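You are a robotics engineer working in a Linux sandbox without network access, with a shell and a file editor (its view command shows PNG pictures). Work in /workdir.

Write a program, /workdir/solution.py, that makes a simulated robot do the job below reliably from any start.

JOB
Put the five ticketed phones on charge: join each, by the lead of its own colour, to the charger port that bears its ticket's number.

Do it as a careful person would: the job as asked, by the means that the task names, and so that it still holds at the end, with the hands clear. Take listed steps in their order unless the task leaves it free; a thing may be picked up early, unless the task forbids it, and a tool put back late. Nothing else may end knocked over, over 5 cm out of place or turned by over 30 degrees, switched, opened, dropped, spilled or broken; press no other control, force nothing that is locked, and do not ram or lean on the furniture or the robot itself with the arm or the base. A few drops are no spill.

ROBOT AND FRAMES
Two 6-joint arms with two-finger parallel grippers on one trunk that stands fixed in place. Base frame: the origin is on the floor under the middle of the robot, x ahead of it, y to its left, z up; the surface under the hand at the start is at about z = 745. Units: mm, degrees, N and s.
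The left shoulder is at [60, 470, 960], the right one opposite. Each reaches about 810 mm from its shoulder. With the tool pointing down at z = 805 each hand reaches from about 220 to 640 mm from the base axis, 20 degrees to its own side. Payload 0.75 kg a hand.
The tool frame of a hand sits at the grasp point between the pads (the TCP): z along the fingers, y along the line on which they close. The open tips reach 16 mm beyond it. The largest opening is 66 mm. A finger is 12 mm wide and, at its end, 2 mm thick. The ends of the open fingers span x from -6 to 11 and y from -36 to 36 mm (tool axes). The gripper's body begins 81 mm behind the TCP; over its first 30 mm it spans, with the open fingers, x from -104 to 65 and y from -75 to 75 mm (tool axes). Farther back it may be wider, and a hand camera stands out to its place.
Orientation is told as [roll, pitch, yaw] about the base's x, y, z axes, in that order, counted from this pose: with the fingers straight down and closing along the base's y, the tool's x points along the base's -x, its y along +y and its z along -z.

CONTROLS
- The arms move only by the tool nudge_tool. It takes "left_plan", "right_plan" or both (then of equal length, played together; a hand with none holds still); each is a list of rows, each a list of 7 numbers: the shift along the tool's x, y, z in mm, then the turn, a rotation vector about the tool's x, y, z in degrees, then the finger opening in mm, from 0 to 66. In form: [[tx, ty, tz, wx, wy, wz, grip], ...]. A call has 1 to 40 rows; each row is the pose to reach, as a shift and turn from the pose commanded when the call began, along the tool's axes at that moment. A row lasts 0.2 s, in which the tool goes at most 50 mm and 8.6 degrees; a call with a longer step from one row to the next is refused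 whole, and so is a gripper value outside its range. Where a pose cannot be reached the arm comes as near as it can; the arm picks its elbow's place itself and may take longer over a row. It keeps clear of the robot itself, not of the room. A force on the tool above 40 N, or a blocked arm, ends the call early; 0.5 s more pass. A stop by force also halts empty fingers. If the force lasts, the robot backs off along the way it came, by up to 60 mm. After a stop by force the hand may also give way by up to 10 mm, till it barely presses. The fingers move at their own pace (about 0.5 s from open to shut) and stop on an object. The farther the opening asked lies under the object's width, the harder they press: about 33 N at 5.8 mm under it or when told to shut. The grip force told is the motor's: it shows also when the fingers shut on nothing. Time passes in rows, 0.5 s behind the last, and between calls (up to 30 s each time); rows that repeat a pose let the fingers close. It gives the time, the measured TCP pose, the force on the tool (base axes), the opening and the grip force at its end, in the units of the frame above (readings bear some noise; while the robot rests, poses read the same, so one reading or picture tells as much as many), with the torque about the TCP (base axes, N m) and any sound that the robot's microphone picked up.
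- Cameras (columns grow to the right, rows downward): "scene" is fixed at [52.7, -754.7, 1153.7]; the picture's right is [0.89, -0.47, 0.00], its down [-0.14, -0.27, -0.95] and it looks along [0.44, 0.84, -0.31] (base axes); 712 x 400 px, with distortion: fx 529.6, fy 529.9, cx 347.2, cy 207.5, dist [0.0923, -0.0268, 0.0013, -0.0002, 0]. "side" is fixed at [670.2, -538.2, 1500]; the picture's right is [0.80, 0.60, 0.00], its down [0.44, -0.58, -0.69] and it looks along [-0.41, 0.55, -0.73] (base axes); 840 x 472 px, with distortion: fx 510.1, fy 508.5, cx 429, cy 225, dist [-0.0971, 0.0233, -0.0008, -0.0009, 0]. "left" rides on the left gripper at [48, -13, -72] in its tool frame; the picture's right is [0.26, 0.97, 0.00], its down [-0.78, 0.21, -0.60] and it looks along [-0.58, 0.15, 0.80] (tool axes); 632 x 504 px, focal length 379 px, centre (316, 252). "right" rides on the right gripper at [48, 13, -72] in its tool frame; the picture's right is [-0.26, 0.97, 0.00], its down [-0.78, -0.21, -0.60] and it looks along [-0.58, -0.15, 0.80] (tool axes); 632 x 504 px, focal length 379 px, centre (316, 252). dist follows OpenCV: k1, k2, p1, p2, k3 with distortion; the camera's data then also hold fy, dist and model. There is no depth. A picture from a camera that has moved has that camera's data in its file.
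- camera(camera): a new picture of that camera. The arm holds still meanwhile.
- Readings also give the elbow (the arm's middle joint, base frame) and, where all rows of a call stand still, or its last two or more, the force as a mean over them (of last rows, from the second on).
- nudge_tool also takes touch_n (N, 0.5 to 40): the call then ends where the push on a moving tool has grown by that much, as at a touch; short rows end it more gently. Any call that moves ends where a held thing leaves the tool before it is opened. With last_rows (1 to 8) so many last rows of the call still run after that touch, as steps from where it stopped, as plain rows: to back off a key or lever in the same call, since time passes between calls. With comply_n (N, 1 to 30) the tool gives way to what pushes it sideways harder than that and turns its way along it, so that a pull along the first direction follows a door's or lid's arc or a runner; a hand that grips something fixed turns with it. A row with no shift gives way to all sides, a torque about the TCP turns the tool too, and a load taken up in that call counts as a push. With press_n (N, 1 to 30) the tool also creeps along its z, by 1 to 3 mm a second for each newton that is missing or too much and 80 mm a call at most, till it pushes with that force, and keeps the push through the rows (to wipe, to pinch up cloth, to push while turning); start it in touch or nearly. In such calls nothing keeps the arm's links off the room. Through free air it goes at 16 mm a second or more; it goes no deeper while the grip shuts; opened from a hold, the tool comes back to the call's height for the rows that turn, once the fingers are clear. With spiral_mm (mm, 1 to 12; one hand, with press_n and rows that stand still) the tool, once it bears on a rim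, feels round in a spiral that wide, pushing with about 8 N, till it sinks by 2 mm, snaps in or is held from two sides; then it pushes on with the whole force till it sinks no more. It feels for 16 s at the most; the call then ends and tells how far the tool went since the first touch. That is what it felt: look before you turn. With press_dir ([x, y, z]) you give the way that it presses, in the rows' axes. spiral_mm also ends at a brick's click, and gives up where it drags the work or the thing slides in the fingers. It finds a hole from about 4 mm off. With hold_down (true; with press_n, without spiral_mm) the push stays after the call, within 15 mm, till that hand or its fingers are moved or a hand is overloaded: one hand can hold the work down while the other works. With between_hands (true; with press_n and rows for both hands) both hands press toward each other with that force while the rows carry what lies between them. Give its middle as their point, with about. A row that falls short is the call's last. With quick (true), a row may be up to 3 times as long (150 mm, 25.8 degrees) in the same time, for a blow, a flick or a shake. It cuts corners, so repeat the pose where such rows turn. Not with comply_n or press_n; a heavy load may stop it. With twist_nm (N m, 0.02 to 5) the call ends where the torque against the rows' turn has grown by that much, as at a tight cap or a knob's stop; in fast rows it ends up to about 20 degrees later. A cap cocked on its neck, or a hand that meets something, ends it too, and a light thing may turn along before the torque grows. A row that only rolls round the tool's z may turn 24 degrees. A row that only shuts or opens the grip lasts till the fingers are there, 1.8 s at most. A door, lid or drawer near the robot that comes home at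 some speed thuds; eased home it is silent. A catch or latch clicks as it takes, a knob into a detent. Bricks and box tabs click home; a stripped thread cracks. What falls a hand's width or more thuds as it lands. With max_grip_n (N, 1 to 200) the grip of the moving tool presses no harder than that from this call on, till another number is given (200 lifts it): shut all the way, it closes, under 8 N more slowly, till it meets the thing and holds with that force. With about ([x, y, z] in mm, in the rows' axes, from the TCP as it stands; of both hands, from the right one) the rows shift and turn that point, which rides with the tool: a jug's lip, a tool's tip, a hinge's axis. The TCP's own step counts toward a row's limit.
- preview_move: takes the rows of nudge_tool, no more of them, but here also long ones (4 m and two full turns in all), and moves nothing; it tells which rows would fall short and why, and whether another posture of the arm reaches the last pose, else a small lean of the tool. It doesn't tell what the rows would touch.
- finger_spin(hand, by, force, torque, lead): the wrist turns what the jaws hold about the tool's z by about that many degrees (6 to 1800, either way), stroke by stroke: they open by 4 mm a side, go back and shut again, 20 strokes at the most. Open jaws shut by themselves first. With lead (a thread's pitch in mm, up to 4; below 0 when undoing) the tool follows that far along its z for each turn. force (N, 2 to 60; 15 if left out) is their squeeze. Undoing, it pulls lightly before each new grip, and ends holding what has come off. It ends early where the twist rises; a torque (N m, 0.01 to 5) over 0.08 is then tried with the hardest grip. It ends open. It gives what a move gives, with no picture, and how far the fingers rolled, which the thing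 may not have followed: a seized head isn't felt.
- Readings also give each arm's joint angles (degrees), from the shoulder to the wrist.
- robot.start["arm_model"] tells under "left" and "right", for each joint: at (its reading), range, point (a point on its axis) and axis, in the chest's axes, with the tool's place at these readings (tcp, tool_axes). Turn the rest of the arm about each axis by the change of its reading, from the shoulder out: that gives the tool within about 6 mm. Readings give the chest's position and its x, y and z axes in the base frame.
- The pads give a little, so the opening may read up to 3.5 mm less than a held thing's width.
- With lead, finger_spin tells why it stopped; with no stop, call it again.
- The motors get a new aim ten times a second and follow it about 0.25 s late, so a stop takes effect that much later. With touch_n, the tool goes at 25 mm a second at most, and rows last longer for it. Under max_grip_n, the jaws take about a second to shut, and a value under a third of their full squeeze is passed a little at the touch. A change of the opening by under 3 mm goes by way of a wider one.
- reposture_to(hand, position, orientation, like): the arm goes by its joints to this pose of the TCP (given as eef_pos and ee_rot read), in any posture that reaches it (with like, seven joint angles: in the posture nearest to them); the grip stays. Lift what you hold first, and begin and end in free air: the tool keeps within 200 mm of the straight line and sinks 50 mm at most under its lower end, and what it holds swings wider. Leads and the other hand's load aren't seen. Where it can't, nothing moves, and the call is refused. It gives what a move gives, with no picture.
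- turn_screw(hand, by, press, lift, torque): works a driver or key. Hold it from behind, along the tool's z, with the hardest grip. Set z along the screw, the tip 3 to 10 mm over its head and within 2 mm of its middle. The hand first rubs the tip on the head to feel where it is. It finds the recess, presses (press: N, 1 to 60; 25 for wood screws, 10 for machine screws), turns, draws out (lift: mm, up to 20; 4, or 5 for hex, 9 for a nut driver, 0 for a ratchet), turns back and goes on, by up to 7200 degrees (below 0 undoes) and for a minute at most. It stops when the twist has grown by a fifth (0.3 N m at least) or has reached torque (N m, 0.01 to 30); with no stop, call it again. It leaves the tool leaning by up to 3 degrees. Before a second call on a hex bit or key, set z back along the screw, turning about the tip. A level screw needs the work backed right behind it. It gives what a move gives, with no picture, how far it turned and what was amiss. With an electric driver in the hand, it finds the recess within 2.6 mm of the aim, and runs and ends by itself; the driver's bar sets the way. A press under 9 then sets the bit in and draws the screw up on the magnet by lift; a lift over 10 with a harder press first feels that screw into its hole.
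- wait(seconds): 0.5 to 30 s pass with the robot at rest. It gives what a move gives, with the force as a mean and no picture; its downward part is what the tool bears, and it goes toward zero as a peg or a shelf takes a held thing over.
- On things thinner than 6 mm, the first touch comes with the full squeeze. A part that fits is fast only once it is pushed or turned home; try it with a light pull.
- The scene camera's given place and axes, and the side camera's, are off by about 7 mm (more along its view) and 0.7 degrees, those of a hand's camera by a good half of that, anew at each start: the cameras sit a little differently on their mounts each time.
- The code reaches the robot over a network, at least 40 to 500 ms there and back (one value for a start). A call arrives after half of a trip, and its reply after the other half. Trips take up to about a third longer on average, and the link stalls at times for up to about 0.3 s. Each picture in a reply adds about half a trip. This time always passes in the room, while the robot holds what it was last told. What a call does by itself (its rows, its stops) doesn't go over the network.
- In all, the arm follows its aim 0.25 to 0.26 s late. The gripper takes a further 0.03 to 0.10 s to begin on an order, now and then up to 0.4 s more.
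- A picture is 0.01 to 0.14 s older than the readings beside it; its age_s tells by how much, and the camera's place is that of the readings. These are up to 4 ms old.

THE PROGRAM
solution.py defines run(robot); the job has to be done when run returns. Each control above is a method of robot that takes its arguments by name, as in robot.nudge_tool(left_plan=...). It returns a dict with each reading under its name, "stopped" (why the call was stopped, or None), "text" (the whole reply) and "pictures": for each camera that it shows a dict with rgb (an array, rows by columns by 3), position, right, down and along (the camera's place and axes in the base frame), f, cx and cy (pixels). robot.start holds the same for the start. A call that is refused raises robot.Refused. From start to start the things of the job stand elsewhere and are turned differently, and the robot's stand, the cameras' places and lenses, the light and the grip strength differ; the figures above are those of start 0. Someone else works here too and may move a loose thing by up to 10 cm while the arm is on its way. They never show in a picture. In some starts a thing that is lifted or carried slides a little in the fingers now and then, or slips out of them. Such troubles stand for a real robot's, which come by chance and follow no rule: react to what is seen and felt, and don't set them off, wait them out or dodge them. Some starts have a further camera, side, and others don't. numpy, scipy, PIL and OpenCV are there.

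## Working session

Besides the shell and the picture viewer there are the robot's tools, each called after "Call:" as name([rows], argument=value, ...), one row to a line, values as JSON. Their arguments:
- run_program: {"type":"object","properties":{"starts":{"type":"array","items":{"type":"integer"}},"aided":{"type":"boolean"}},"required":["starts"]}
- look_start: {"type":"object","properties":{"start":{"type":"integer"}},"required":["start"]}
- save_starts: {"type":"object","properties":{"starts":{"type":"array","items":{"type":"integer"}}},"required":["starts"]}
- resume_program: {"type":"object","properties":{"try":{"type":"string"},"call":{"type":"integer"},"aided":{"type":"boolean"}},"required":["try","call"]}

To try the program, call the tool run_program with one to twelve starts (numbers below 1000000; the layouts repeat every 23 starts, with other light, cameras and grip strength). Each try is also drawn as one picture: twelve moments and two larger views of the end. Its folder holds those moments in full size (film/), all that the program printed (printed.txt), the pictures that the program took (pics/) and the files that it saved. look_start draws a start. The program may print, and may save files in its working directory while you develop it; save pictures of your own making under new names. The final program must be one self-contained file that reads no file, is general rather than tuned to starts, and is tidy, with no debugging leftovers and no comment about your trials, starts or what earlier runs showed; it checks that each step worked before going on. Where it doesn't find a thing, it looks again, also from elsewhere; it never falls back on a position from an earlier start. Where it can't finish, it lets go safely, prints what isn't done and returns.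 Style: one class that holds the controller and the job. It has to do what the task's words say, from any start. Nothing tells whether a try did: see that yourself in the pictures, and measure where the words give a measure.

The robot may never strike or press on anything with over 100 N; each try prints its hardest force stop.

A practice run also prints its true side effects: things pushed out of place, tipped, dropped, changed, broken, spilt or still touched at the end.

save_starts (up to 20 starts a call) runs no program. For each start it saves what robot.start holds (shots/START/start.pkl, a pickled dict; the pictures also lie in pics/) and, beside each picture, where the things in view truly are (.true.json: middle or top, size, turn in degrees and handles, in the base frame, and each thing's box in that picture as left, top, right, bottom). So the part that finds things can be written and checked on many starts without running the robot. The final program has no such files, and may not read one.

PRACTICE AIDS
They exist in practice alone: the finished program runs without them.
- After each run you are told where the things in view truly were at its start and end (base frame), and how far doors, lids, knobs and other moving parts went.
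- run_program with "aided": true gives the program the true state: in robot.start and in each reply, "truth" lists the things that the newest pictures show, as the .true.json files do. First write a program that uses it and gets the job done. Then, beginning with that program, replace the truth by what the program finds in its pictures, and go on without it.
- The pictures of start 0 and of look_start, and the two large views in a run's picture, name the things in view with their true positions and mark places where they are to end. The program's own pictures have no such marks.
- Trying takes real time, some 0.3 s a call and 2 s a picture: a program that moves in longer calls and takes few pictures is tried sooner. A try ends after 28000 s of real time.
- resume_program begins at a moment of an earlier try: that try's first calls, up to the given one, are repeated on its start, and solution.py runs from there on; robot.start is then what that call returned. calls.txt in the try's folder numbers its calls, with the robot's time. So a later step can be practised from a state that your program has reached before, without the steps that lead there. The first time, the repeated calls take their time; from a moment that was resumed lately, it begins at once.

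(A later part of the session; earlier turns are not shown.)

```bash
cd /workdir && cat src/c_sight.py src/d_things.py
```

```text
    # ------------------------------------------------------------------ sight

    def new_view(self, arm, picture):
        """A picture with the table's grey made white, split into channels and classes of colour."""
        rgb = cv2.GaussianBlur(np.asarray(picture["rgb"], np.float32), (0, 0), 0.7)
        if arm.white is None:
            high, low = rgb.max(2), rgb.min(2)
            arm.white = np.median(rgb[(high > 70) & (high < 240) & (low > 0.78 * high)], 0)
        rgb /= arm.white
        hue, saturation, high = cv2.split(cv2.cvtColor(rgb, cv2.COLOR_RGB2HSV))
        chroma = saturation * high
        classes = np.full(hue.shape, OTHER, np.uint8)
        classes[(saturation < 0.15) & (high > 0.55)] = GREY
        classes[(np.abs(hue - 30) < 8) & (saturation > 0.25) & (saturation < 0.62) & (high > 0.25)] = WOOD
        brownish = (hue > 13) & (hue < 60) & ((hue < 38) | (saturation < 0.5))
        classes[(saturation > 0.3) & (high > 0.3) & ~brownish] = PAINT
        classes[(high < 0.5) & (chroma < 0.09)] = DARK
        view = SimpleNamespace(focal=picture["f"], centre=np.array([picture["cx"], picture["cy"]]), hue=hue,
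                               channels=[high - chroma, high, (rgb[..., 0] - rgb[..., 2]) * 1.5, chroma, None],
                               classes=classes, size=np.array(hue.shape[::-1]))
        view.covered = self.finger_mask(arm, view)
        return view

    def finger_mask(self, arm, view):
        """The pixels that the hand itself, or the plug in it, takes up."""
        hulls = [(FINGER_HULL + (0, arm.width / 2, 0)) * (1, side, 1) for side in (-1, 1)]
        hulls = [np.int32(project(view, self.mount(arm), hull)) for hull in hulls]
        mask = cv2.morphologyEx(np.uint8(view.classes == DARK), cv2.MORPH_OPEN, np.ones((25, 25)))
        mask[:max(hull[0, 1] for hull in hulls) + 15] = 0
        for hull in hulls:
            cv2.fillConvexPoly(mask, cv2.convexHull(hull), 1)
        mask = cv2.dilate(mask, np.ones((5, 5)))
        if arm.held:
            (length, width, height), nose = arm.held.size.body, arm.held.size.nose
            for box in (corners((-length - 40, 0), width, height), corners((0, nose[0]), *nose[1:])):
                fill(mask, view, self.mount(arm), carry(arm.held.in_hand, box), 1)
        return mask

    def look(self, arm):
        """Takes a picture, and corrects the arm's estimate by what it shows of the rack."""
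        reply = self.robot.camera(camera=arm.name)
        self.listen(reply)
        picture = reply["pictures"][arm.name]
        arm.joints = self.backward(arm, self.camera_reading(picture) @ inverse(arm.mount), arm.joints)[0]
        view = self.new_view(arm, picture)
        self.age_estimate(arm)
        view.rack_points = self.sight_rack(arm, view)
        view.camera = self.camera(arm)
        return view

    def age_estimate(self, arm):
        """The slack of the joints is the less known, the farther they have moved."""
        kept = np.ones(len(arm.state))
        kept[SLACK] = 0.97 * np.exp(-np.linalg.norm(arm.joints - arm.last_seen) / (70 * DEG))
        arm.state, arm.last_seen = arm.state * kept, arm.joints
        arm.covariance = arm.covariance * np.outer(kept, kept) + np.diag((1 - kept ** 2) * FIRST_SPREAD ** 2)

    @staticmethod
    def match_edges(view, camera, edges, reach, hidden):
        """Seeks each edge point across its edge; gives the points, where they were found and the edges' normals."""
        outward = unit(np.cross(edges.tangent, edges.point - camera[:3, 3]))
        outward *= -np.sign(np.sum(outward * edges.higher, 1, keepdims=True))
        points = edges.point + outward * edges.radius[:, None]
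        pixels = project(view, camera, points)
        normals = unit(project(view, camera, points + edges.tangent) - pixels)[:, ::-1] * (-1, 1)
        normals *= np.sign(np.sum((pixels - project(view, camera, points + outward)) * normals, 1, keepdims=True))
        shown = edges.shown & np.all((pixels > 4) & (pixels < view.size - 5), 1)
        shown &= (points - camera[:3, 3]) @ camera[:3, 2] > 20
        offsets = np.arange(-reach - 1.5, reach + 1.6, 0.5)
        lines = pixels[:, None] + offsets[:, None] * normals[:, None]
        profiles = np.zeros(lines.shape[:2])
        for channel in set(edges.channel):
            profiles[edges.channel == channel] = sample(view.channels[channel], lines[edges.channel == channel])
        rise, offsets = profiles[:, 4:] - profiles[:, :-4], offsets[3:-3]
        best = np.argmax(rise[:, 1:-1] * (1 - 0.4 * (offsets / reach) ** 2), 1)
        left, peak, right = (rise[np.arange(len(rise)), best + k] for k in range(3))
        fraction = np.clip(0.5 * (left - right) / np.minimum(left - 2 * peak + right, -1e-6), -1, 1)
        hits = pixels + (offsets[best] + 0.5 * fraction)[:, None] * normals
        if hidden is not None:
            shown &= ~sample(hidden, hits[:, None] + np.array([[-2], [0], [2]]) * normals[:, None]).any(1)
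        found = shown & (peak > 0.07) & (peak >= np.maximum(left, right))
        return points[found], hits[found], normals[found], shown.sum()

    def fit_edges(self, view, camera_at, edges_from, prior, covariance, guess, reaches, hidden=None):
        """Finds the parameters at which a model's edges lie on those of the picture."""
        information, spread = np.linalg.inv(covariance), np.sqrt(np.diag(covariance))
        result = SimpleNamespace(value=prior, covariance=covariance, agreeing=0, share=0.0)
        for reach in reaches:
            camera = camera_at(guess)
            points, hits, normals, shown = self.match_edges(view, camera, edges_from(camera[:3, 3]), reach, hidden)
            if len(points) < 8:
                return result
            for _ in range(2):
                misses, jacobian = slope(lambda value: np.sum((project(view, camera_at(value), points) - hits) * normals, 1),
                                         guess, spread * 1e-3)
                scale = 0.5 * reach
                weighted = jacobian.T / (1 + (misses / scale) ** 2) ** 2 / scale ** 2
                system = weighted @ jacobian + information
                guess = guess - np.linalg.solve(system, weighted @ misses + information @ (guess - prior))
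        agreeing = np.sum(np.abs(misses) < 1.2)
        return SimpleNamespace(value=guess, covariance=np.linalg.inv(system), agreeing=agreeing, share=agreeing / shown)

    def sight_fingers(self, arm):
        """Finds where the camera sits on the hand, from the outline of the open fingers."""
        view = self.new_view(arm, self.robot.start["pictures"][arm.name])
        view.channels[HIGH] = np.minimum(view.channels[HIGH], 1.0)
        edges, smooth = finger_edges(arm.width), cv2.GaussianBlur(np.minimum(view.channels[HIGH], 0.6), (0, 0), 2)
        shifts = np.array(list(itertools.product(range(-14, 15), range(-14, 15), range(-12, 13, 3))), float)
        points = edges.point - (shifts @ arm.mount[:3, :3].T)[:, None]
        across = unit(np.cross(edges.tangent, edges.point - arm.mount[:3, 3]))
        across *= np.sign(np.sum(across * edges.higher, 1, keepdims=True))
        contrast = sum(side * sample(smooth, project(view, arm.mount, points + side * across), 0.4) for side in (-1, 1))
        guess = arm.state.copy()
        guess[MOUNT][3:] = shifts[contrast.sum(1).argmax()]
        fit = self.fit_edges(view, lambda state: self.mount(arm, state), lambda eye: edges,
                             arm.state, arm.covariance, guess, (8, 5, 3, 2, 1.5))
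        if fit.share > 0.4:
            arm.state, arm.covariance = fit.value, fit.covariance

    def sight_rack(self, arm, view):
        """Corrects the estimate by the rack's edges; gives the number of edge points that agree with it."""
        camera = self.camera(arm)
        _, jacobian = slope(lambda state: twist(inverse(camera) @ self.camera(arm, state)), arm.state, FIRST_SPREAD * 1e-3)
        doubt = jacobian @ arm.covariance @ jacobian.T
        distance = np.hypot(camera[0, 3], camera[2, 3] - HOLE_HEIGHT)
        blur = view.focal * np.sqrt(np.trace(doubt[:3, :3]) + np.trace(doubt[3:, 3:]) / distance ** 2)
        guess, needed, taken = arm.state, 12, {plug.hole for plug in self.plugs if plug.seated}
        if blur > 15:
            guess = guess + arm.covariance @ jacobian.T @ np.linalg.solve(doubt, self.seek_rack(view, camera, doubt))
            needed = 80
        reaches = [reach for reach in (10, 7, 4, 3, 2, 2) if reach < max(4 * blur, 5)]
        fit = self.fit_edges(view, lambda state: self.camera(arm, state), lambda eye: rack_edges(eye, taken),
                             arm.state, arm.covariance, guess, reaches, view.covered)
        if fit.agreeing < needed or fit.share < 0.45:
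            return 0
        arm.state, arm.covariance = fit.value, fit.covariance
        return fit.agreeing

    def seek_rack(self, view, camera, doubt):
        """The change of the camera's pose at which the rack's colours best match the picture."""
        points, kinds = rack_patches()
        local = carry(inverse(camera), points)
        scores = [cv2.GaussianBlur(np.float32((view.classes == kind) * 2.0 - 0.7) * (1 - view.covered), (0, 0), 2)
                  for kind in range(OTHER)]
        changes = self.random.multivariate_normal(np.zeros(6), doubt, 12000)
        for scatter in (0.3, 0.2, 0.12, 0.07, 0.04, 0.02, 0):
            seen = (local - changes[:, None, 3:]) @ Rotation.from_rotvec(changes[:, :3]).as_matrix()
            pixels = project(view, np.eye(4), seen)
            score = sum(sample(image, pixels[:, kinds == kind]).sum(1) for kind, image in enumerate(scores))
            score -= np.sum(changes @ np.linalg.inv(doubt) * changes, 1)
            best = changes[np.argsort(-score)[:60]]
            spread = np.cov(best.T) * 0.2 + np.diag([0.05] * 3 + [20] * 3) ** 2 * scatter ** 2
            changes = np.r_[best, best.repeat(40, 0) + self.random.multivariate_normal(np.zeros(6), spread, 2400)]
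        return best[0]

    # ------------------------------------------------------------------ tickets and plugs

    @staticmethod
    def patch(view, middle, half, shape):
        """The pixels of a level rectangle, or None if the picture does not show all of it."""
        x, y = np.meshgrid(*(np.linspace(h, -h, count) for h, count in zip(half, shape)), indexing="ij")
        pixels = project(view, view.camera, np.dstack([x, y, 0 * x]) + middle)
        hidden = sample(view.covered, pixels, 1).any()
        return None if hidden or blocked(view.camera[:3, 3], np.array([middle], float), *CHARGER)[0] else pixels

    def read_tickets(self, views):
        """Pairs each phone with the port whose label looks like its ticket's number; False if one is not seen well."""
        def clearest(middle, half, shape):
            seen = [(view, self.patch(view, middle, half, shape)) for view in views if view.rack_points]
            seen = [(view, pixels) for view, pixels in seen if pixels is not None]
            return max(seen, key=lambda pair: np.prod(np.ptp(pair[1], axis=(0, 1))), default=None)

        tickets = [clearest((35.5, y, 47), (16, 12), (33, 25)) for y in BAYS]
        labels = [clearest((17.7, y, 70), (16.6, 13.1), (39, 31)) for y in PORTS]
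        cases = [clearest((9, y, 47), (4, 15), (5, 15)) for y in BAYS]
        if any(seen is None for seen in tickets + labels + cases):
            return False
        tickets, labels = ([sample(view.channels[HIGH], pixels) for view, pixels in seen] for seen in (tickets, labels))
        likeness = np.array([[cv2.matchTemplate(label, ticket, cv2.TM_CCOEFF_NORMED).max() for label in labels]
                             for ticket in tickets])
        bays, ports = linear_sum_assignment(-likeness)
        if likeness[bays, ports].min() < 0.7:
            return False
        for number, (port, (view, pixels)) in enumerate(zip(ports, cases)):
            hues, chroma, high = (sample(image, np.round(pixels))
                                  for image in (view.hue * DEG, view.channels[CHROMA], view.channels[HIGH]))
            lead = SimpleNamespace(number=number, hue=np.arctan2(np.median(np.sin(hues)), np.median(np.cos(hues))),
                                   strength=np.median(chroma / (high + DIMNESS)))
            large, small = (SimpleNamespace(lead=lead, kind=kind, hole=hole, size=PLUGS[kind], seated=False, seen=False,
                                            pose=frame(shift=(-100, hole, 0)), turns=0, setbacks=0, ways=[], mistakes=[], spots=[])
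                            for kind, hole in (("large", PORTS[port]), ("small", BAYS[number])))
            large.partner, small.partner, lead.plugs = small, large, (large, small)
            self.leads.append(lead)
            self.plugs += [large, small]
        return True

    @staticmethod
    def tint(view, lead, strictness=2):
        """How strongly each pixel shows a lead's colour; without strictness, blurred edges stay where they are."""
        away = view.hue * np.float32(DEG) - np.float32(lead.hue)
        likeness = np.cos(away) - strictness * np.abs(np.sin(away))
        return 3 * view.channels[CHROMA] * (np.maximum(likeness, 0) if strictness else likeness)

    def chart(self, view):
        """Sorts a picture's pixels by the leads' colours, and draws what it shows of the table into the map."""
        view.labels = np.full(view.hue.shape, FREE, np.uint8)
        for lead in self.leads:
            view.labels[self.tint(view, lead) > 1.2 * lead.strength * (view.channels[HIGH] + DIMNESS)] = lead.number
        free, round_it = view.labels == FREE, np.ones((7, 7))
        view.labels[free & (cv2.erode(view.labels, round_it) < cv2.dilate(view.labels * ~free, round_it))] = SEAM
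        rays = unit(np.dstack([np.indices(view.size).T - view.centre, np.full(view.hue.shape, view.focal)]))
        too_far = -rays @ view.camera[2, :3] < max(0.42, view.camera[2, 3] / 450)
        view.loose = np.where(too_far | (view.covered > 0), np.uint8(UNSEEN), view.labels)
        for number, bay in enumerate(BAYS):
            phone = corners((-2, PHONE[0]), *PHONE[1:]) + (0, bay, HOLE_HEIGHT)
            view.loose[fill(np.full_like(view.labels, UNSEEN), view, view.camera, phone, number) == view.labels] = UNSEEN
        for plug in self.plugs:
            if plug.seated:
                fill(view.loose, view, view.camera, carry(seat_of(plug), corners((-28, 0), 20, 10)), UNSEEN)
        view.layers = [layer(view, height, 2) for height in LAYERS]
        view.table = layer(view, LAYERS[0])
        self.table = np.where(view.table == UNSEEN, self.table, view.table)
        self.views.append(view)

    def lumps(self, lead):
        """Places where the recent pictures agree on a lump of a lead's colour, thicker than its cable."""
        scores, found = [], []
        for number, height in enumerate(LAYERS):
            total, least, count = 0, 1, 0
            for labels in (view.layers[number] for view in self.views):
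                own, leads, unseen = (cv2.GaussianBlur(np.float32(part), (0, 0), 2.25)
                                      for part in (labels == lead.number, labels < FREE, labels == UNSEEN))
                bulk = own / (1 - 0.7 * (leads - own)) - 3 * np.maximum(cv2.blur(own, (31, 31)) - 0.25, 0)
                seen = unseen < 0.3
                total, least, count = total + bulk * seen, np.minimum(least, np.where(seen, bulk, 1)), count + seen
            scores.append((count > (number > 0)) * (total / np.maximum(count, 1) + least) / 2 - height / 1000)
        best = np.max(scores, 0)
        while len(found) < 8 and best.max() > 0.42:
            row, column = np.unravel_index(best.argmax(), best.shape)
            height = LAYERS[np.argmax([score[row, column] for score in scores])]
            found.append(np.r_[MAP_CORNER + (2 * row, 2 * column), height])
            cv2.circle(best, (int(column), int(row)), 7, 0, -1)
        return found

    def spot_plug(self, plug):
        """Where the recent pictures most likely show a loose plug, or None."""
        loose, best = [end for end in plug.lead.plugs if not end.seated], None
        fits = [self.refit(end) for end in loose if end.seen]
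        for place in [None, *self.lumps(plug.lead)]:
            if place is not None:
                fits += [self.fit_plug(end, *guess) for end in loose for guess in self.guesses(end, place)]
            fits = sorted(filter(None, fits), key=lambda fit: -fit.merit)
            best = next((fit for fit in fits if fit.plug is plug and (fit is fits[0] or apart(fit.pose, fits[0].pose) > 12)), None)
            if best and best.quality > 0.85:
                break
        return best

    def refit(self, plug):
        return self.fit_plug(plug, angles_of(plug.pose), middle_of(plug.pose))

    def witnesses(self, place):
        """The recent pictures that show all round a place; the three closest, the closest first."""
        ring = place + grid((-14, 0, 14), (-14, 0, 14), (0,))[None]
        views = [view for view in self.views if (place - view.camera[:3, 3]) @ view.camera[:3, 2] > 20
                 and np.sum(sample(view.loose, project(view, view.camera, ring), UNSEEN) == UNSEEN) < 4]
        return sorted(views, key=lambda view: np.linalg.norm(place - view.camera[:3, 3]))[:3]

    @staticmethod
    def match_stencil(views, plug, angles, places):
        """How well a plug's stencil matches the pictures at each of some angles, and at which of the places."""
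        worth = np.array([[0.6] * FREE + [1, 0], [0.3] * FREE + [-1, 0]])
        worth[:, plug.lead.number] = -1, 1
        turns = Rotation.from_euler("xyz", angles, degrees=True).as_matrix()
        above = places[:, 2] - resting_height(plug.size, turns)[:, None]
        scores = np.minimum(above + 1, 0) / 20 - np.clip(above, 0, 25) / 400 - np.abs(angles) @ [[0.0005], [0.001], [0]]
        for view in views:
            points, weights = plug_stencil(plug.size, unit(places.mean(0) - view.camera[:3, 3]) @ turns)
            pixels = project(view, view.camera, np.float32(points @ turns.transpose(0, 2, 1))[:, None] + np.float32(places[:, None]))
            labels = sample(view.loose, pixels.reshape(-1, len(weights), 2), UNSEEN)
            scores += (worth[np.int8(weights > 0), labels] @ np.abs(weights)).reshape(scores.shape) / len(views)
        return scores.max(1), places[scores.argmax(1)]

    def guesses(self, plug, place):
        """Two ways, of different headings, in which a plug may lie near a place: its angles and its middle."""
        steps = np.arange(-10, 10.1, 2.5)
        angles = grid((0, 90), (0, -35, 35) if place[2] > 10 else (0,), range(0, 360, 15))
        scores, places = self.match_stencil(self.witnesses(place), plug, angles, place + grid(steps, steps, (0,)))
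        first = scores.argmax()
        second = np.argmax(scores * (np.cos((angles[:, 2] - angles[first, 2]) * DEG) < 0.7))
        return [(angles[index], places[index]) for index in (first, second) if scores[index] > max(0.4, scores[first] - 0.2)]

    def fit_plug(self, plug, angles, place):
        """Fits a loose plug: first its stencil to its colour in several pictures, then its outline to the closest."""
        views = self.witnesses(place)
        if not views:
            return None
        view, ray = views[0], place - views[0].camera[:3, 3]
        ways = np.array([(1, 0, 0), (0, 1, 0), ray / ray[2]])
        for scale in (1, 1, 1, 0.5, 0.25):
            steps = np.array([0, -scale, scale])
            turns = grid((0, 90), angles[1] + 14 * steps, angles[2] + 8 * steps)
            scores, places = self.match_stencil(views, plug, turns, place + grid(2 * steps, 2 * steps, 7 * steps) @ ways)
            angles, place = turns[scores.argmax()], places[scores.argmax()]
        if scores.max() < 0.45:
            return None
        guess = frame(Rotation.from_euler("xyz", angles, degrees=True).as_rotvec(), place)
        guess = shifted(guess, ways[2] * max(resting_height(plug.size, guess[:3, :3]) - place[2], -2))
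        guess = guess @ frame(shift=(plug.size.body[0] / 2, 0, 0))
        view.channels[TINT] = self.tint(view, plug.lead)
        hidden = np.uint8((view.loose != FREE) & (view.loose != plug.lead.number))
        reaches = np.maximum(np.array([3, 2, 1.2, 0.8]) * view.focal / np.linalg.norm(ray), 2)
        fit = self.fit_edges(view, lambda change: inverse(nudged(guess, change)) @ view.camera,
                             lambda eye: plug_edges(eye, plug.size), np.zeros(6),
                             np.diag([3 * DEG, 5 * DEG, 5 * DEG, 3, 2, 2]) ** 2, np.zeros(6), reaches, hidden)
        pose = nudged(guess, fit.value) if fit.share > 0.45 else guess
        quality = 0.7 * scores.max() + 0.3 * fit.share
        merit = quality - 0.1 * sum(apart(pose, mistake) < 10 for mistake in plug.mistakes[-3:])
        if plug.seen:
            merit += 0.15 * (same_place(pose, plug.pose) and quality > 0.6) - min(apart(pose, plug.pose), 150) / 2500
        close = sum(np.linalg.norm(place - each.camera[:3, 3]) < 2 * NEAR_LOOK for each in views)
        return SimpleNamespace(plug=plug, pose=pose, quality=quality, merit=merit, close_looks=close, score=scores.max(), share=fit.share)

    def sight_held_plug(self, arm, view):
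        """Finds how the plug sits between the fingers; False if it is not seen there."""
        plug, middle, opening = arm.held, frame(shift=(-12, 0, 0)), arm.width + PAD_GIVE
        last = cant_of(inverse(plug.in_hand))
        square = plug.in_hand @ middle @ frame((last * DEG, 0, 0))
        spread = np.diag([5 * DEG, 12 * DEG, 2 * DEG, 5, 0.4, 4]) ** 2

        def placed(change):
            return nudged(square, np.r_[0, change[1:]]) @ frame((-change[0], 0, 0)) @ inverse(middle)

        def fitted(cant, guess, reaches):
            return self.fit_edges(view, lambda change: inverse(placed(change)) @ self.mount(arm),
                                  lambda eye: plug_edges(eye, plug.size, placed(guess), opening),
                                  np.r_[cant * DEG, np.zeros(5)], spread, guess, reaches)

        view.channels[TINT], fits = self.tint(view, plug.lead), []
        cants = [cant for cant in (last, *sorted(range(-75, 91, 15), key=abs))
                 if abs(np.abs([np.cos(cant * DEG), np.sin(cant * DEG)]) @ plug.size.body[1:] - opening) < 1.5]
        for cant, (pitch, along, up) in itertools.product(cants, HELD_GUESSES):
            fit = fitted(cant, np.array([cant * DEG, pitch * DEG, 0, along, 0, up]), (12, 8, 5, 3))
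            fits.append((fit.share * fit.agreeing * (1 - abs(cant - last) / 400), cant, fit))
            if fit.share > (0.72 if abs(cant) < 8 else 0.85):
                break
        _, cant, best = max(fits, key=lambda entry: entry[0], default=(0, 0, None))
        if best is None or best.share < 0.5:
            return False
        view.channels[TINT] = self.tint(view, plug.lead, 0)
        plug.in_hand, plug.fit = placed(fitted(cant, best.value, (2, 2, 2)).value), best
        return True

    def draped(self, arm, view, lead, points):
        """Whether a picture shows another lead at some points that ride with the tool."""
        labels = sample(view.labels, project(view, self.mount(arm), points[None]), UNSEEN)
        return np.mean((labels < SEAM) & (labels != lead.number)) > 0.06

    def sight_seat(self, view, plug):
        """What a picture shows at a plug's hole: how much more of its colour than of bare ground, and its gap or None."""
        seats = [seat_of(plug) @ frame((0, 0, swing * DEG)) for swing in (0, -6, 6, -12, 12)]
        backs = np.array([carry(seat, grid((-21, -18, -15, -12), (-4, 0, 4), (4,))) for seat in seats])
        shown = np.where(view.covered > 0, np.uint8(UNSEEN), view.labels)
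        labels = sample(shown, project(view, view.camera, backs), UNSEEN)
        presence = np.mean(labels == plug.lead.number, 1) - np.mean(labels == FREE, 1)
        seat, view.channels[TINT] = seats[presence.argmax()], self.tint(view, plug.lead)
        fit = self.fit_edges(view, lambda change: inverse(nudged(seat, change)) @ view.camera,
                             lambda eye: plug_edges(eye, plug.size), np.zeros(6),
                             np.diag([3 * DEG, 4 * DEG, 5 * DEG, 4, 1, 0.5]) ** 2, np.zeros(6), (12, 8, 5, 3, 2),
                             np.uint8((shown != FREE) & (shown != plug.lead.number)))
        return presence.max(), -fit.value[3] if fit.share > 0.5 and fit.covariance[3, 3] < 1 else None
```

```bash
cd /workdir && sed -n 1,290p src/e_job.py
```

```text
    # ------------------------------------------------------------------ looking about

    def survey(self):
        """Finds the rack with both hands, reads the tickets and notes where the plugs lie."""
        views = []
        for arm in self.arms:
            self.sight_fingers(arm)
        for aside in ((0, 0, 0), (-40, 50, 40), (20, -30, -30)):
            for arm in self.arms:
                seen = []
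                for place, pitch in (((400, 130, 960), -25), ((380, 20, 930), -10), ((400, 260, 930), -15)):
                    self.travel(arm, self.from_base(arm, np.add(place, aside) * (1, arm.side, 1), pitch=pitch))
                    seen.append(self.look(arm))
                for y in (0, 150, 260) if arm.side > 0 else (-175, -290, -360):
                    goal = hand_pose(np.add((-160, y, 150), aside), pitch=-5)
                    if any(view.rack_points for view in seen) and self.ease(arm, goal, SCANT):
                        self.travel(arm, goal)
                        seen.append(self.look(arm))
                arm.located = arm.located or sum(view.rack_points > 0 for view in seen) >= 3
                views += [view for view in seen if view.rack_points]
            if all(arm.located for arm in self.arms) and self.read_tickets(views):
                break
        else:
            raise RuntimeError("the charger and the tickets could not be made out")
        for view in views:
            self.chart(view)
        for y in range(-300, 301, 150):
            self.look_down((-285, y), NEAR_LOOK, self.nearer_arms(y))
        for plug in self.plugs:
            fit = self.spot_plug(plug)
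            if fit and fit.merit > 0.6:
                plug.pose, plug.seen = fit.pose, True
        for plug in self.plugs:
            plug.side = 1 if plug.pose[1, 3] > plug.partner.pose[1, 3] else -1

    def nearer_arms(self, y):
        """Both arms; first the one on whose side a place lies."""
        return sorted(self.arms, key=lambda arm: -arm.side * (y + arm.state[RACK][1]))

    def look_down(self, place, height, arms, offset=(0, 0)):
        """Looks down on a place of the table with the first hand that gets there."""
        for aside, arm in itertools.product((0, 45, 90), arms):
            x, y = min(place[0] + 24 - height / 3, -55) + offset[0], place[1] + (aside + offset[1]) * arm.side
            goal = hand_pose((x, y, height))
            if self.ease(arm, goal, SCANT) > 10:
                self.travel(arm, goal, grip=66)
                return self.chart(self.look(arm))

    def find(self, plug):
        """Finds a plug from close above, from two sides if in doubt; looks all over the table if need be."""
        self.views, last = [], middle_of(plug.pose)[:2]
        others = grid((-80, -240), np.arange(-440, 441, 160) + self.random.uniform(-40, 40))
        others = sorted(others, key=lambda place: np.hypot(*(place - last)))
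        if plug.partner.seated:
            others = [place for place in others if abs(place[1] - plug.partner.hole) < 450]
        for place, height in [(last, NEAR_LOOK), (last, WIDE_LOOK), *((place, WIDE_LOOK) for place in others)]:
            offset = (0, 0)
            for _ in range(4):
                between = abs(place[1] + self.arms[0].state[RACK][1]) < 70
                self.look_down(place, height, self.nearer_arms(plug.hole if between else place[1]), offset)
                fit = self.spot_plug(plug)
                if not fit or fit.merit < 0.5:
                    break
                plain = fit.quality > 0.82 and middle_of(fit.pose)[2] < 6 and not plug.setbacks
                if fit.close_looks + plain >= 2 and fit.merit > 0.68:
                    plug.pose, plug.seen = fit.pose, True
                    return
                if fit.close_looks == 3:
                    break
                place, height, offset = middle_of(fit.pose), NEAR_LOOK, ((0, 0), (-45, 35), (10, -35))[fit.close_looks]
        if not fit or fit.merit < 0.45 or not fit.close_looks:
            raise RuntimeError("it was not found")
        plug.pose, plug.seen = fit.pose, True

    # ------------------------------------------------------------------ planning

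    def crossings(self):
        """For each lead and each other one, how often the recent pictures show it between two bits of the other."""
        counts = np.zeros((UNSEEN + 1, UNSEEN + 1))
        for view in self.views:
            thin = np.where(cv2.blur(np.float32(view.table < SEAM), (25, 25)) > 0.6, UNSEEN, view.table)
            for step in itertools.product(range(-8, 9, 2), range(0, 9, 2)):
                one, other = np.roll(thin, step, (0, 1)), np.roll(thin, np.negative(step), (0, 1))
                between = (one == other) & (one != thin)
                np.add.at(counts, (thin[between], one[between]), 1)
        return counts

    def working_order(self):
        """The plugs, lead by lead, so that none is pulled from under another lead, and few come to lie under one.

        A lead twists where one end is carried past the other, and would roll a loose plug over; so that is left
        for its second end.
        """
        def covers(lead, plug):
            y, (low, high) = plug.pose[1, 3], sorted(end.hole for end in lead.plugs)
            return (low < y < high) + 1.5 * max(0, 1 - min(abs(y - low), abs(y - high)) / 60)

        def hindrance(leads):
            return sum(sum(covers(lead, plug) for lead in leads[:rank]) ** 2
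                       + 5 * sum(on_top[later.number, lead.number] for lead in leads[:rank])
                       for rank, later in enumerate(leads) for plug in later.plugs)

        def strain(plug):
            span = plug.side * (plug.hole - plug.partner.pose[1, 3])
            return max(30 - span, span / 100)

        crossings = self.crossings()
        on_top = crossings > 2 * crossings.T + 15
        leads = min(itertools.permutations(self.leads), key=hindrance)
        return [plug for lead in leads for plug in sorted(lead.plugs, key=strain)]

    def clutter(self, lead, place, width, opening):
        """How much of the room that the open fingers need round a part of a lead is taken up by other things.

        A cable that hangs above the table counts for less; it is known by a second picture that sees past it.
        """
        x, y = np.meshgrid(np.arange(-8, 8.1), np.arange(-opening / 2 - 3, opening / 2 + 3.1))
        pixels = cells(carry(place, np.dstack([x, y, 0 * x])))
        labels = sample(self.table, pixels, UNSEEN)
        others = (labels < FREE) & ((labels != lead.number) | (np.abs(y) > width / 2 + 2.5))
        seen = np.array([sample(view.table, pixels, UNSEEN) for view in self.witnesses(place[:3, 3])] + [labels])
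        hanging = np.any((seen == FREE) | ((seen == lead.number) & (np.abs(y) < width / 2)), 0)
        return np.mean(others * (1 - 0.7 * hanging)) + 0.1 * np.mean(labels == UNSEEN)

    def trace_cable(self, plug):
        """Poses along the cable behind a lying plug, where the map shows it."""
        place, across, found = level(plug.pose) @ frame(shift=(-plug.size.body[0] - 3, 0, 0)), np.arange(-6, 6.1), []
        place[2, 3] = CABLE
        for _ in range(22):
            place = nudged(place, (0, 0, 0, -5, 0, 0))
            own = sample(self.table, cells(carry(place, [[(0, y, 0) for y in across]])), UNSEEN)[0] == plug.lead.number
            if 3 <= own.sum() <= 9:
                aside = across[own].mean()
                place = nudged(place, (0, 0, -aside / 9, 0, aside, 0))
                found.append(place)
        return found

    def grips(self, plug):
        """Ways to take a loose plug by its body, or else by its cable; the best come first."""
        (lying, width, height), found = footing(plug), []
        squarely = width > height and abs(plug.pose[2, 0]) < 0.3
        for behind, spare in itertools.product((12.5, 16, 9.5, 19, 6, 22, 1), (14, 8)):
            clutter = self.clutter(plug.lead, lying @ frame(shift=(-behind, 0, 0)), width, width + spare)
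            headroom = 2 if clutter > 0.01 and not plug.setbacks % 2 else 7 + 4 * bool(plug.spots)
            leans = ((-33, 0), (-25, 0.2), (-18, 0.5)) if behind > 5 else ((FRONT_LEAN, 0),)
            for lean, cost, reverse in [(*each, False) for each in leans] + [(0, 0.6, False), (0, 1.6, True)]:
                found.append(SimpleNamespace(
                    pose=grip_on(height, lean, behind, reverse), opening=width + spare, on_body=True,
                    parting=height + headroom, plugs_in=squarely and lean < 0 and 9 < behind < 20,
                    cost=cost + 40 * clutter + abs(behind - 13) / 8 * (behind > 5) + 0.3 * (spare < 10)))
        for place in self.trace_cable(plug) if lying[2, 3] < 12 else ():
            cost = max(9 - 2.5 * plug.setbacks, 1) + 40 * self.clutter(plug.lead, place, 2 * CABLE, 15) + apart(place, lying) / 40
            for lean, reverse in ((0, False), (-25, False), (0, True)):
                found.append(SimpleNamespace(pose=inverse(lying) @ place @ grip_on(2 * CABLE, lean, 0, reverse), opening=15,
                                             on_body=False, parting=8, plugs_in=False, cost=cost + reverse - lean / 50))
        for grip in found:
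            grip.cost += min(plug.setbacks, 5) * 0.7 * self.random.random()
            grip.cost += max(0, ROOM[0] - 20 - (lying @ grip.pose)[0, 3]) / 15 * (1 + plug.setbacks)
        found = [grip for grip in found if self.has_room(lying @ grip.pose, grip.opening)]
        return lying, sorted(found, key=lambda grip: grip.cost)

    def ease_at_hole(self, arm, plug, held_at):
        """With how much ease a hand that holds a plug so gets it home."""
        return self.ease(arm, seat_of(plug, -plug.size.nose[0] - 3) @ held_at, SCANT)

    def plan_leg(self, plug):
        """The hand and the grip with which to take a plug, and the way on from there.

        It is plugged in directly, after it has gone from hand to hand once or there and back, or else laid down again.
        """
        (lying, grips), best = self.grips(plug), None
        on_edge = not any(grip.plugs_in for grip in grips) and footing(plug)[1] < footing(plug)[2]
        for grip, (rank, arm) in itertools.product(grips, enumerate(self.nearer_arms(plug.hole))):
            rear, front = covered_by(grip.pose)
            ways = {"laid down": 4 + 2 * on_edge + rank * (1.5 + 2 * len(plug.spots))}
            if grip.on_body and (rear > -10 if rank else front < -11):
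                ways["passed"] = (1.5 if rank else 3) + plug.ways.count("passed")
            if grip.plugs_in and self.spare_reach(arm, seat_of(plug) @ grip.pose) > 3 + 6 * rank * (1 + plug.setbacks):
                ways["direct"] = 0.2 * rank + plug.ways.count("direct")
            if best and grip.cost + min(ways.values()) >= best.cost:
                continue
            taking = self.ease(arm, lying @ grip.pose)
            if taking > 8:
                if "direct" in ways:
                    plugging = self.ease_at_hole(arm, plug, grip.pose)
                    ways["direct"] += max(0, 20 - plugging) / 8 if plugging > 8 else np.inf
                way = min(ways, key=ways.get)
                cost = grip.cost + ways[way] + max(0, 20 - taking) / 15 + max(0, 12 - self.spare_reach(arm, lying @ grip.pose)) / 6
                if best is None or cost < best.cost:
                    best = SimpleNamespace(arm=arm, grip=grip, way=way, cost=cost)
        if best is None:
            raise RuntimeError("no hand reaches it")
        return best

    def plan_pass(self, giver, at_front):
        """The poses of both hands, the giver's first, in which the other takes the held plug in the air; or None."""
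        plug, best, most = giver.held, None, 12
        given, taken = inverse(plug.in_hand), second_grip(plug, at_front)
        if taken is None:
            return None
        between = (giver.side * (roll_of(taken) - roll_of(given)) - 70 * DEG) % np.pi + 70 * DEG
        given, taken = (frame((turn - roll_of(grip), 0, 0)) @ grip for grip, turn in ((given, -giver.side * between), (taken, 0)))
        x, y, z = np.subtract(MEETING, giver.state[RACK][:3])
        y = np.clip(y, plug.partner.hole - 200, plug.partner.hole + 200) if plug.partner.seated else y
        for yaw, roll in itertools.product((0, 20, -20), range(20, 100, 15)):
            pose = frame((0, 0, yaw * DEG * giver.side), (x, y, z)) @ frame((roll * DEG * giver.side, 0, 0))
            ease = self.ease(giver, pose @ given) if between - roll * DEG < 105 * DEG else 0
            if ease > most:
                ease = min(ease, self.ease(self.other(giver), pose @ taken))
            if ease > most:
                best, most = (pose @ given, pose @ taken), ease
            if most > 25:
                break
        return best

    def clearances(self, plug, spots):
        """How far a plug would lie from the other leads at each of some spots."""
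        clear = np.uint8((self.table == FREE) | (self.table == plug.lead.number))
        for other in self.plugs:
            if other is not plug:
                pose, tail = seat_of(other) if other.seated else other.pose, 90 if other is plug.partner else 45
                cv2.line(clear, *np.int32(cells(carry(pose, [(5, 0, 0), (-tail, 0, 0)]))), 0, 34 if other.seated else 16)
        outline = np.array([(along, side, 0, 1) for along, width in ((-36, 0), (-24, 6), (-12, 8), (0, 8), (6, 0))
                            for side in (-width, width)])
        return sample(cv2.distanceTransform(clear, cv2.DIST_L2, 3), cells((spots @ outline.T).transpose(0, 2, 1))).min(1)

    def free_spot(self, arm, plug, held_at, near=None):
        """A clear place where this hand can lay a plug down, best within reach of the hand that plugs it in; or None.

        The stiff lead swings a plug round when it is let go, the farther the more it was carried sideways, and
        rolls it over if it is laid close to the lead's other end or beyond it.
        """
        x, y, turn = grid(range(*ROOM, 10), range(-400, 401, 10), (0, -15, 15)).T
        now = heading(plug.pose) / DEG
        swung = np.clip(now + (y - plug.pose[1, 3]) / 3.5, min(now, -60), max(now, 60))
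        spots = level_poses(x, y, np.clip(swung, -60, 60) + turn)
        taker = self.nearer_arms(plug.hole)[0]
        spare = np.min([[self.spare_reach(taker, level_poses(x, y, swung + doubt) @ grip_on(8, lean, 12.5))
                         for lean in (-33, -18, 0)] for doubt in (-15, 15)], 0)
        costs = np.maximum(25 - spare.max(0), 0) / 2 + np.clip((20 - spare[:2].max(0)) / 5, 0, 6)
        if near is not None:
            costs = np.minimum(costs, 10) + np.maximum(np.abs(np.hypot(x - near[0], y - near[1]) - 45) - 15, 0) / 3
        anchor = (seat_of(plug.partner) if plug.partner.seated else plug.partner.pose)[:2, 3]
        costs += np.abs(turn) / 8 + np.abs(y - plug.pose[1, 3]) / 60 + np.abs(x + 110) / 60
        if plug.side * (plug.pose[1, 3] - anchor[1]) > 0:
            costs += np.clip((115 - plug.side * (y - anchor[1])) / 5, 0, 15)
        costs += np.maximum(150 - np.hypot(*(carry(plug.pose, (-150, 0, 0))[:2] - np.c_[x, y]).T), 0) / 12
        costs -= np.minimum(self.clearances(plug, spots), 20)
        costs += np.maximum(np.hypot(x - anchor[0], y - anchor[1]) - SLACK_SPAN, 0) / (2 if plug.partner.seated else 20)
        costs += sum(8 * np.exp(-np.hypot(x - spot[0], y - spot[1]) / 40) for spot in plug.spots)
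        for index in np.argsort(costs + 1000 * (self.spare_reach(arm, spots @ held_at) < 5))[:400]:
            if self.has_room(spots[index] @ held_at, 30) and self.ease(arm, spots[index] @ held_at) > 10:
                return spots[index]
        return None

    # ------------------------------------------------------------------ handling a plug

    def approach(self, arm, plug, grip):
        """Brings the open fingers above a loose plug and looks whether it is still there; gives the pose to grip at."""
        goal = footing(plug)[0] @ grip.pose
        rise = max(OVER_CABLES - carry(goal, TIPS)[2], 30)
        self.travel(arm, goal @ frame(shift=(0, 0, rise / goal[2, 2])), grip=grip.opening + 14)
        view = self.look(arm)
        self.chart(view)
        fit = self.refit(plug)
        spine = project(view, view.camera, carry(plug.pose, grid(range(-21, 0, 2), (0,), (0,)))[None])
        if fit and fit.quality > 0.65 and same_place(fit.pose, plug.pose):
            plug.pose = fit.pose if grip.on_body else plug.pose
        elif np.mean(sample(view.loose, spine, UNSEEN) == FREE) > 0.35:
            raise RuntimeError("it no longer lies where it lay")
        return footing(plug)[0] @ grip.pose

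    def pick(self, arm, plug, grip):
        """Takes a loose plug, draws it back from under whatever lies across it, and lifts it.

        The fingers go down shut and open only just above it, so that no other cable comes between them.
        """
        goal = self.approach(arm, plug, grip)
        self.set_grip(arm, 1)
        self.move(arm, shifted(goal, (0, 0, grip.parting + 3)), stride=8)
        self.settle(arm, shifted(goal, (0, 0, grip.parting)), (2, 1.2, 2.5, 1.5))
        self.set_grip(arm, grip.opening)
        if self.settle(arm, goal, (2.5, 2, 1, np.inf)) > 3.5:
            raise RuntimeError("the fingers came down on something")
        self.set_grip(arm, 0)
        self.judge_width(arm, plug, grip)
        if not grip.on_body:
            view = self.look(arm)
            self.chart(view)
```

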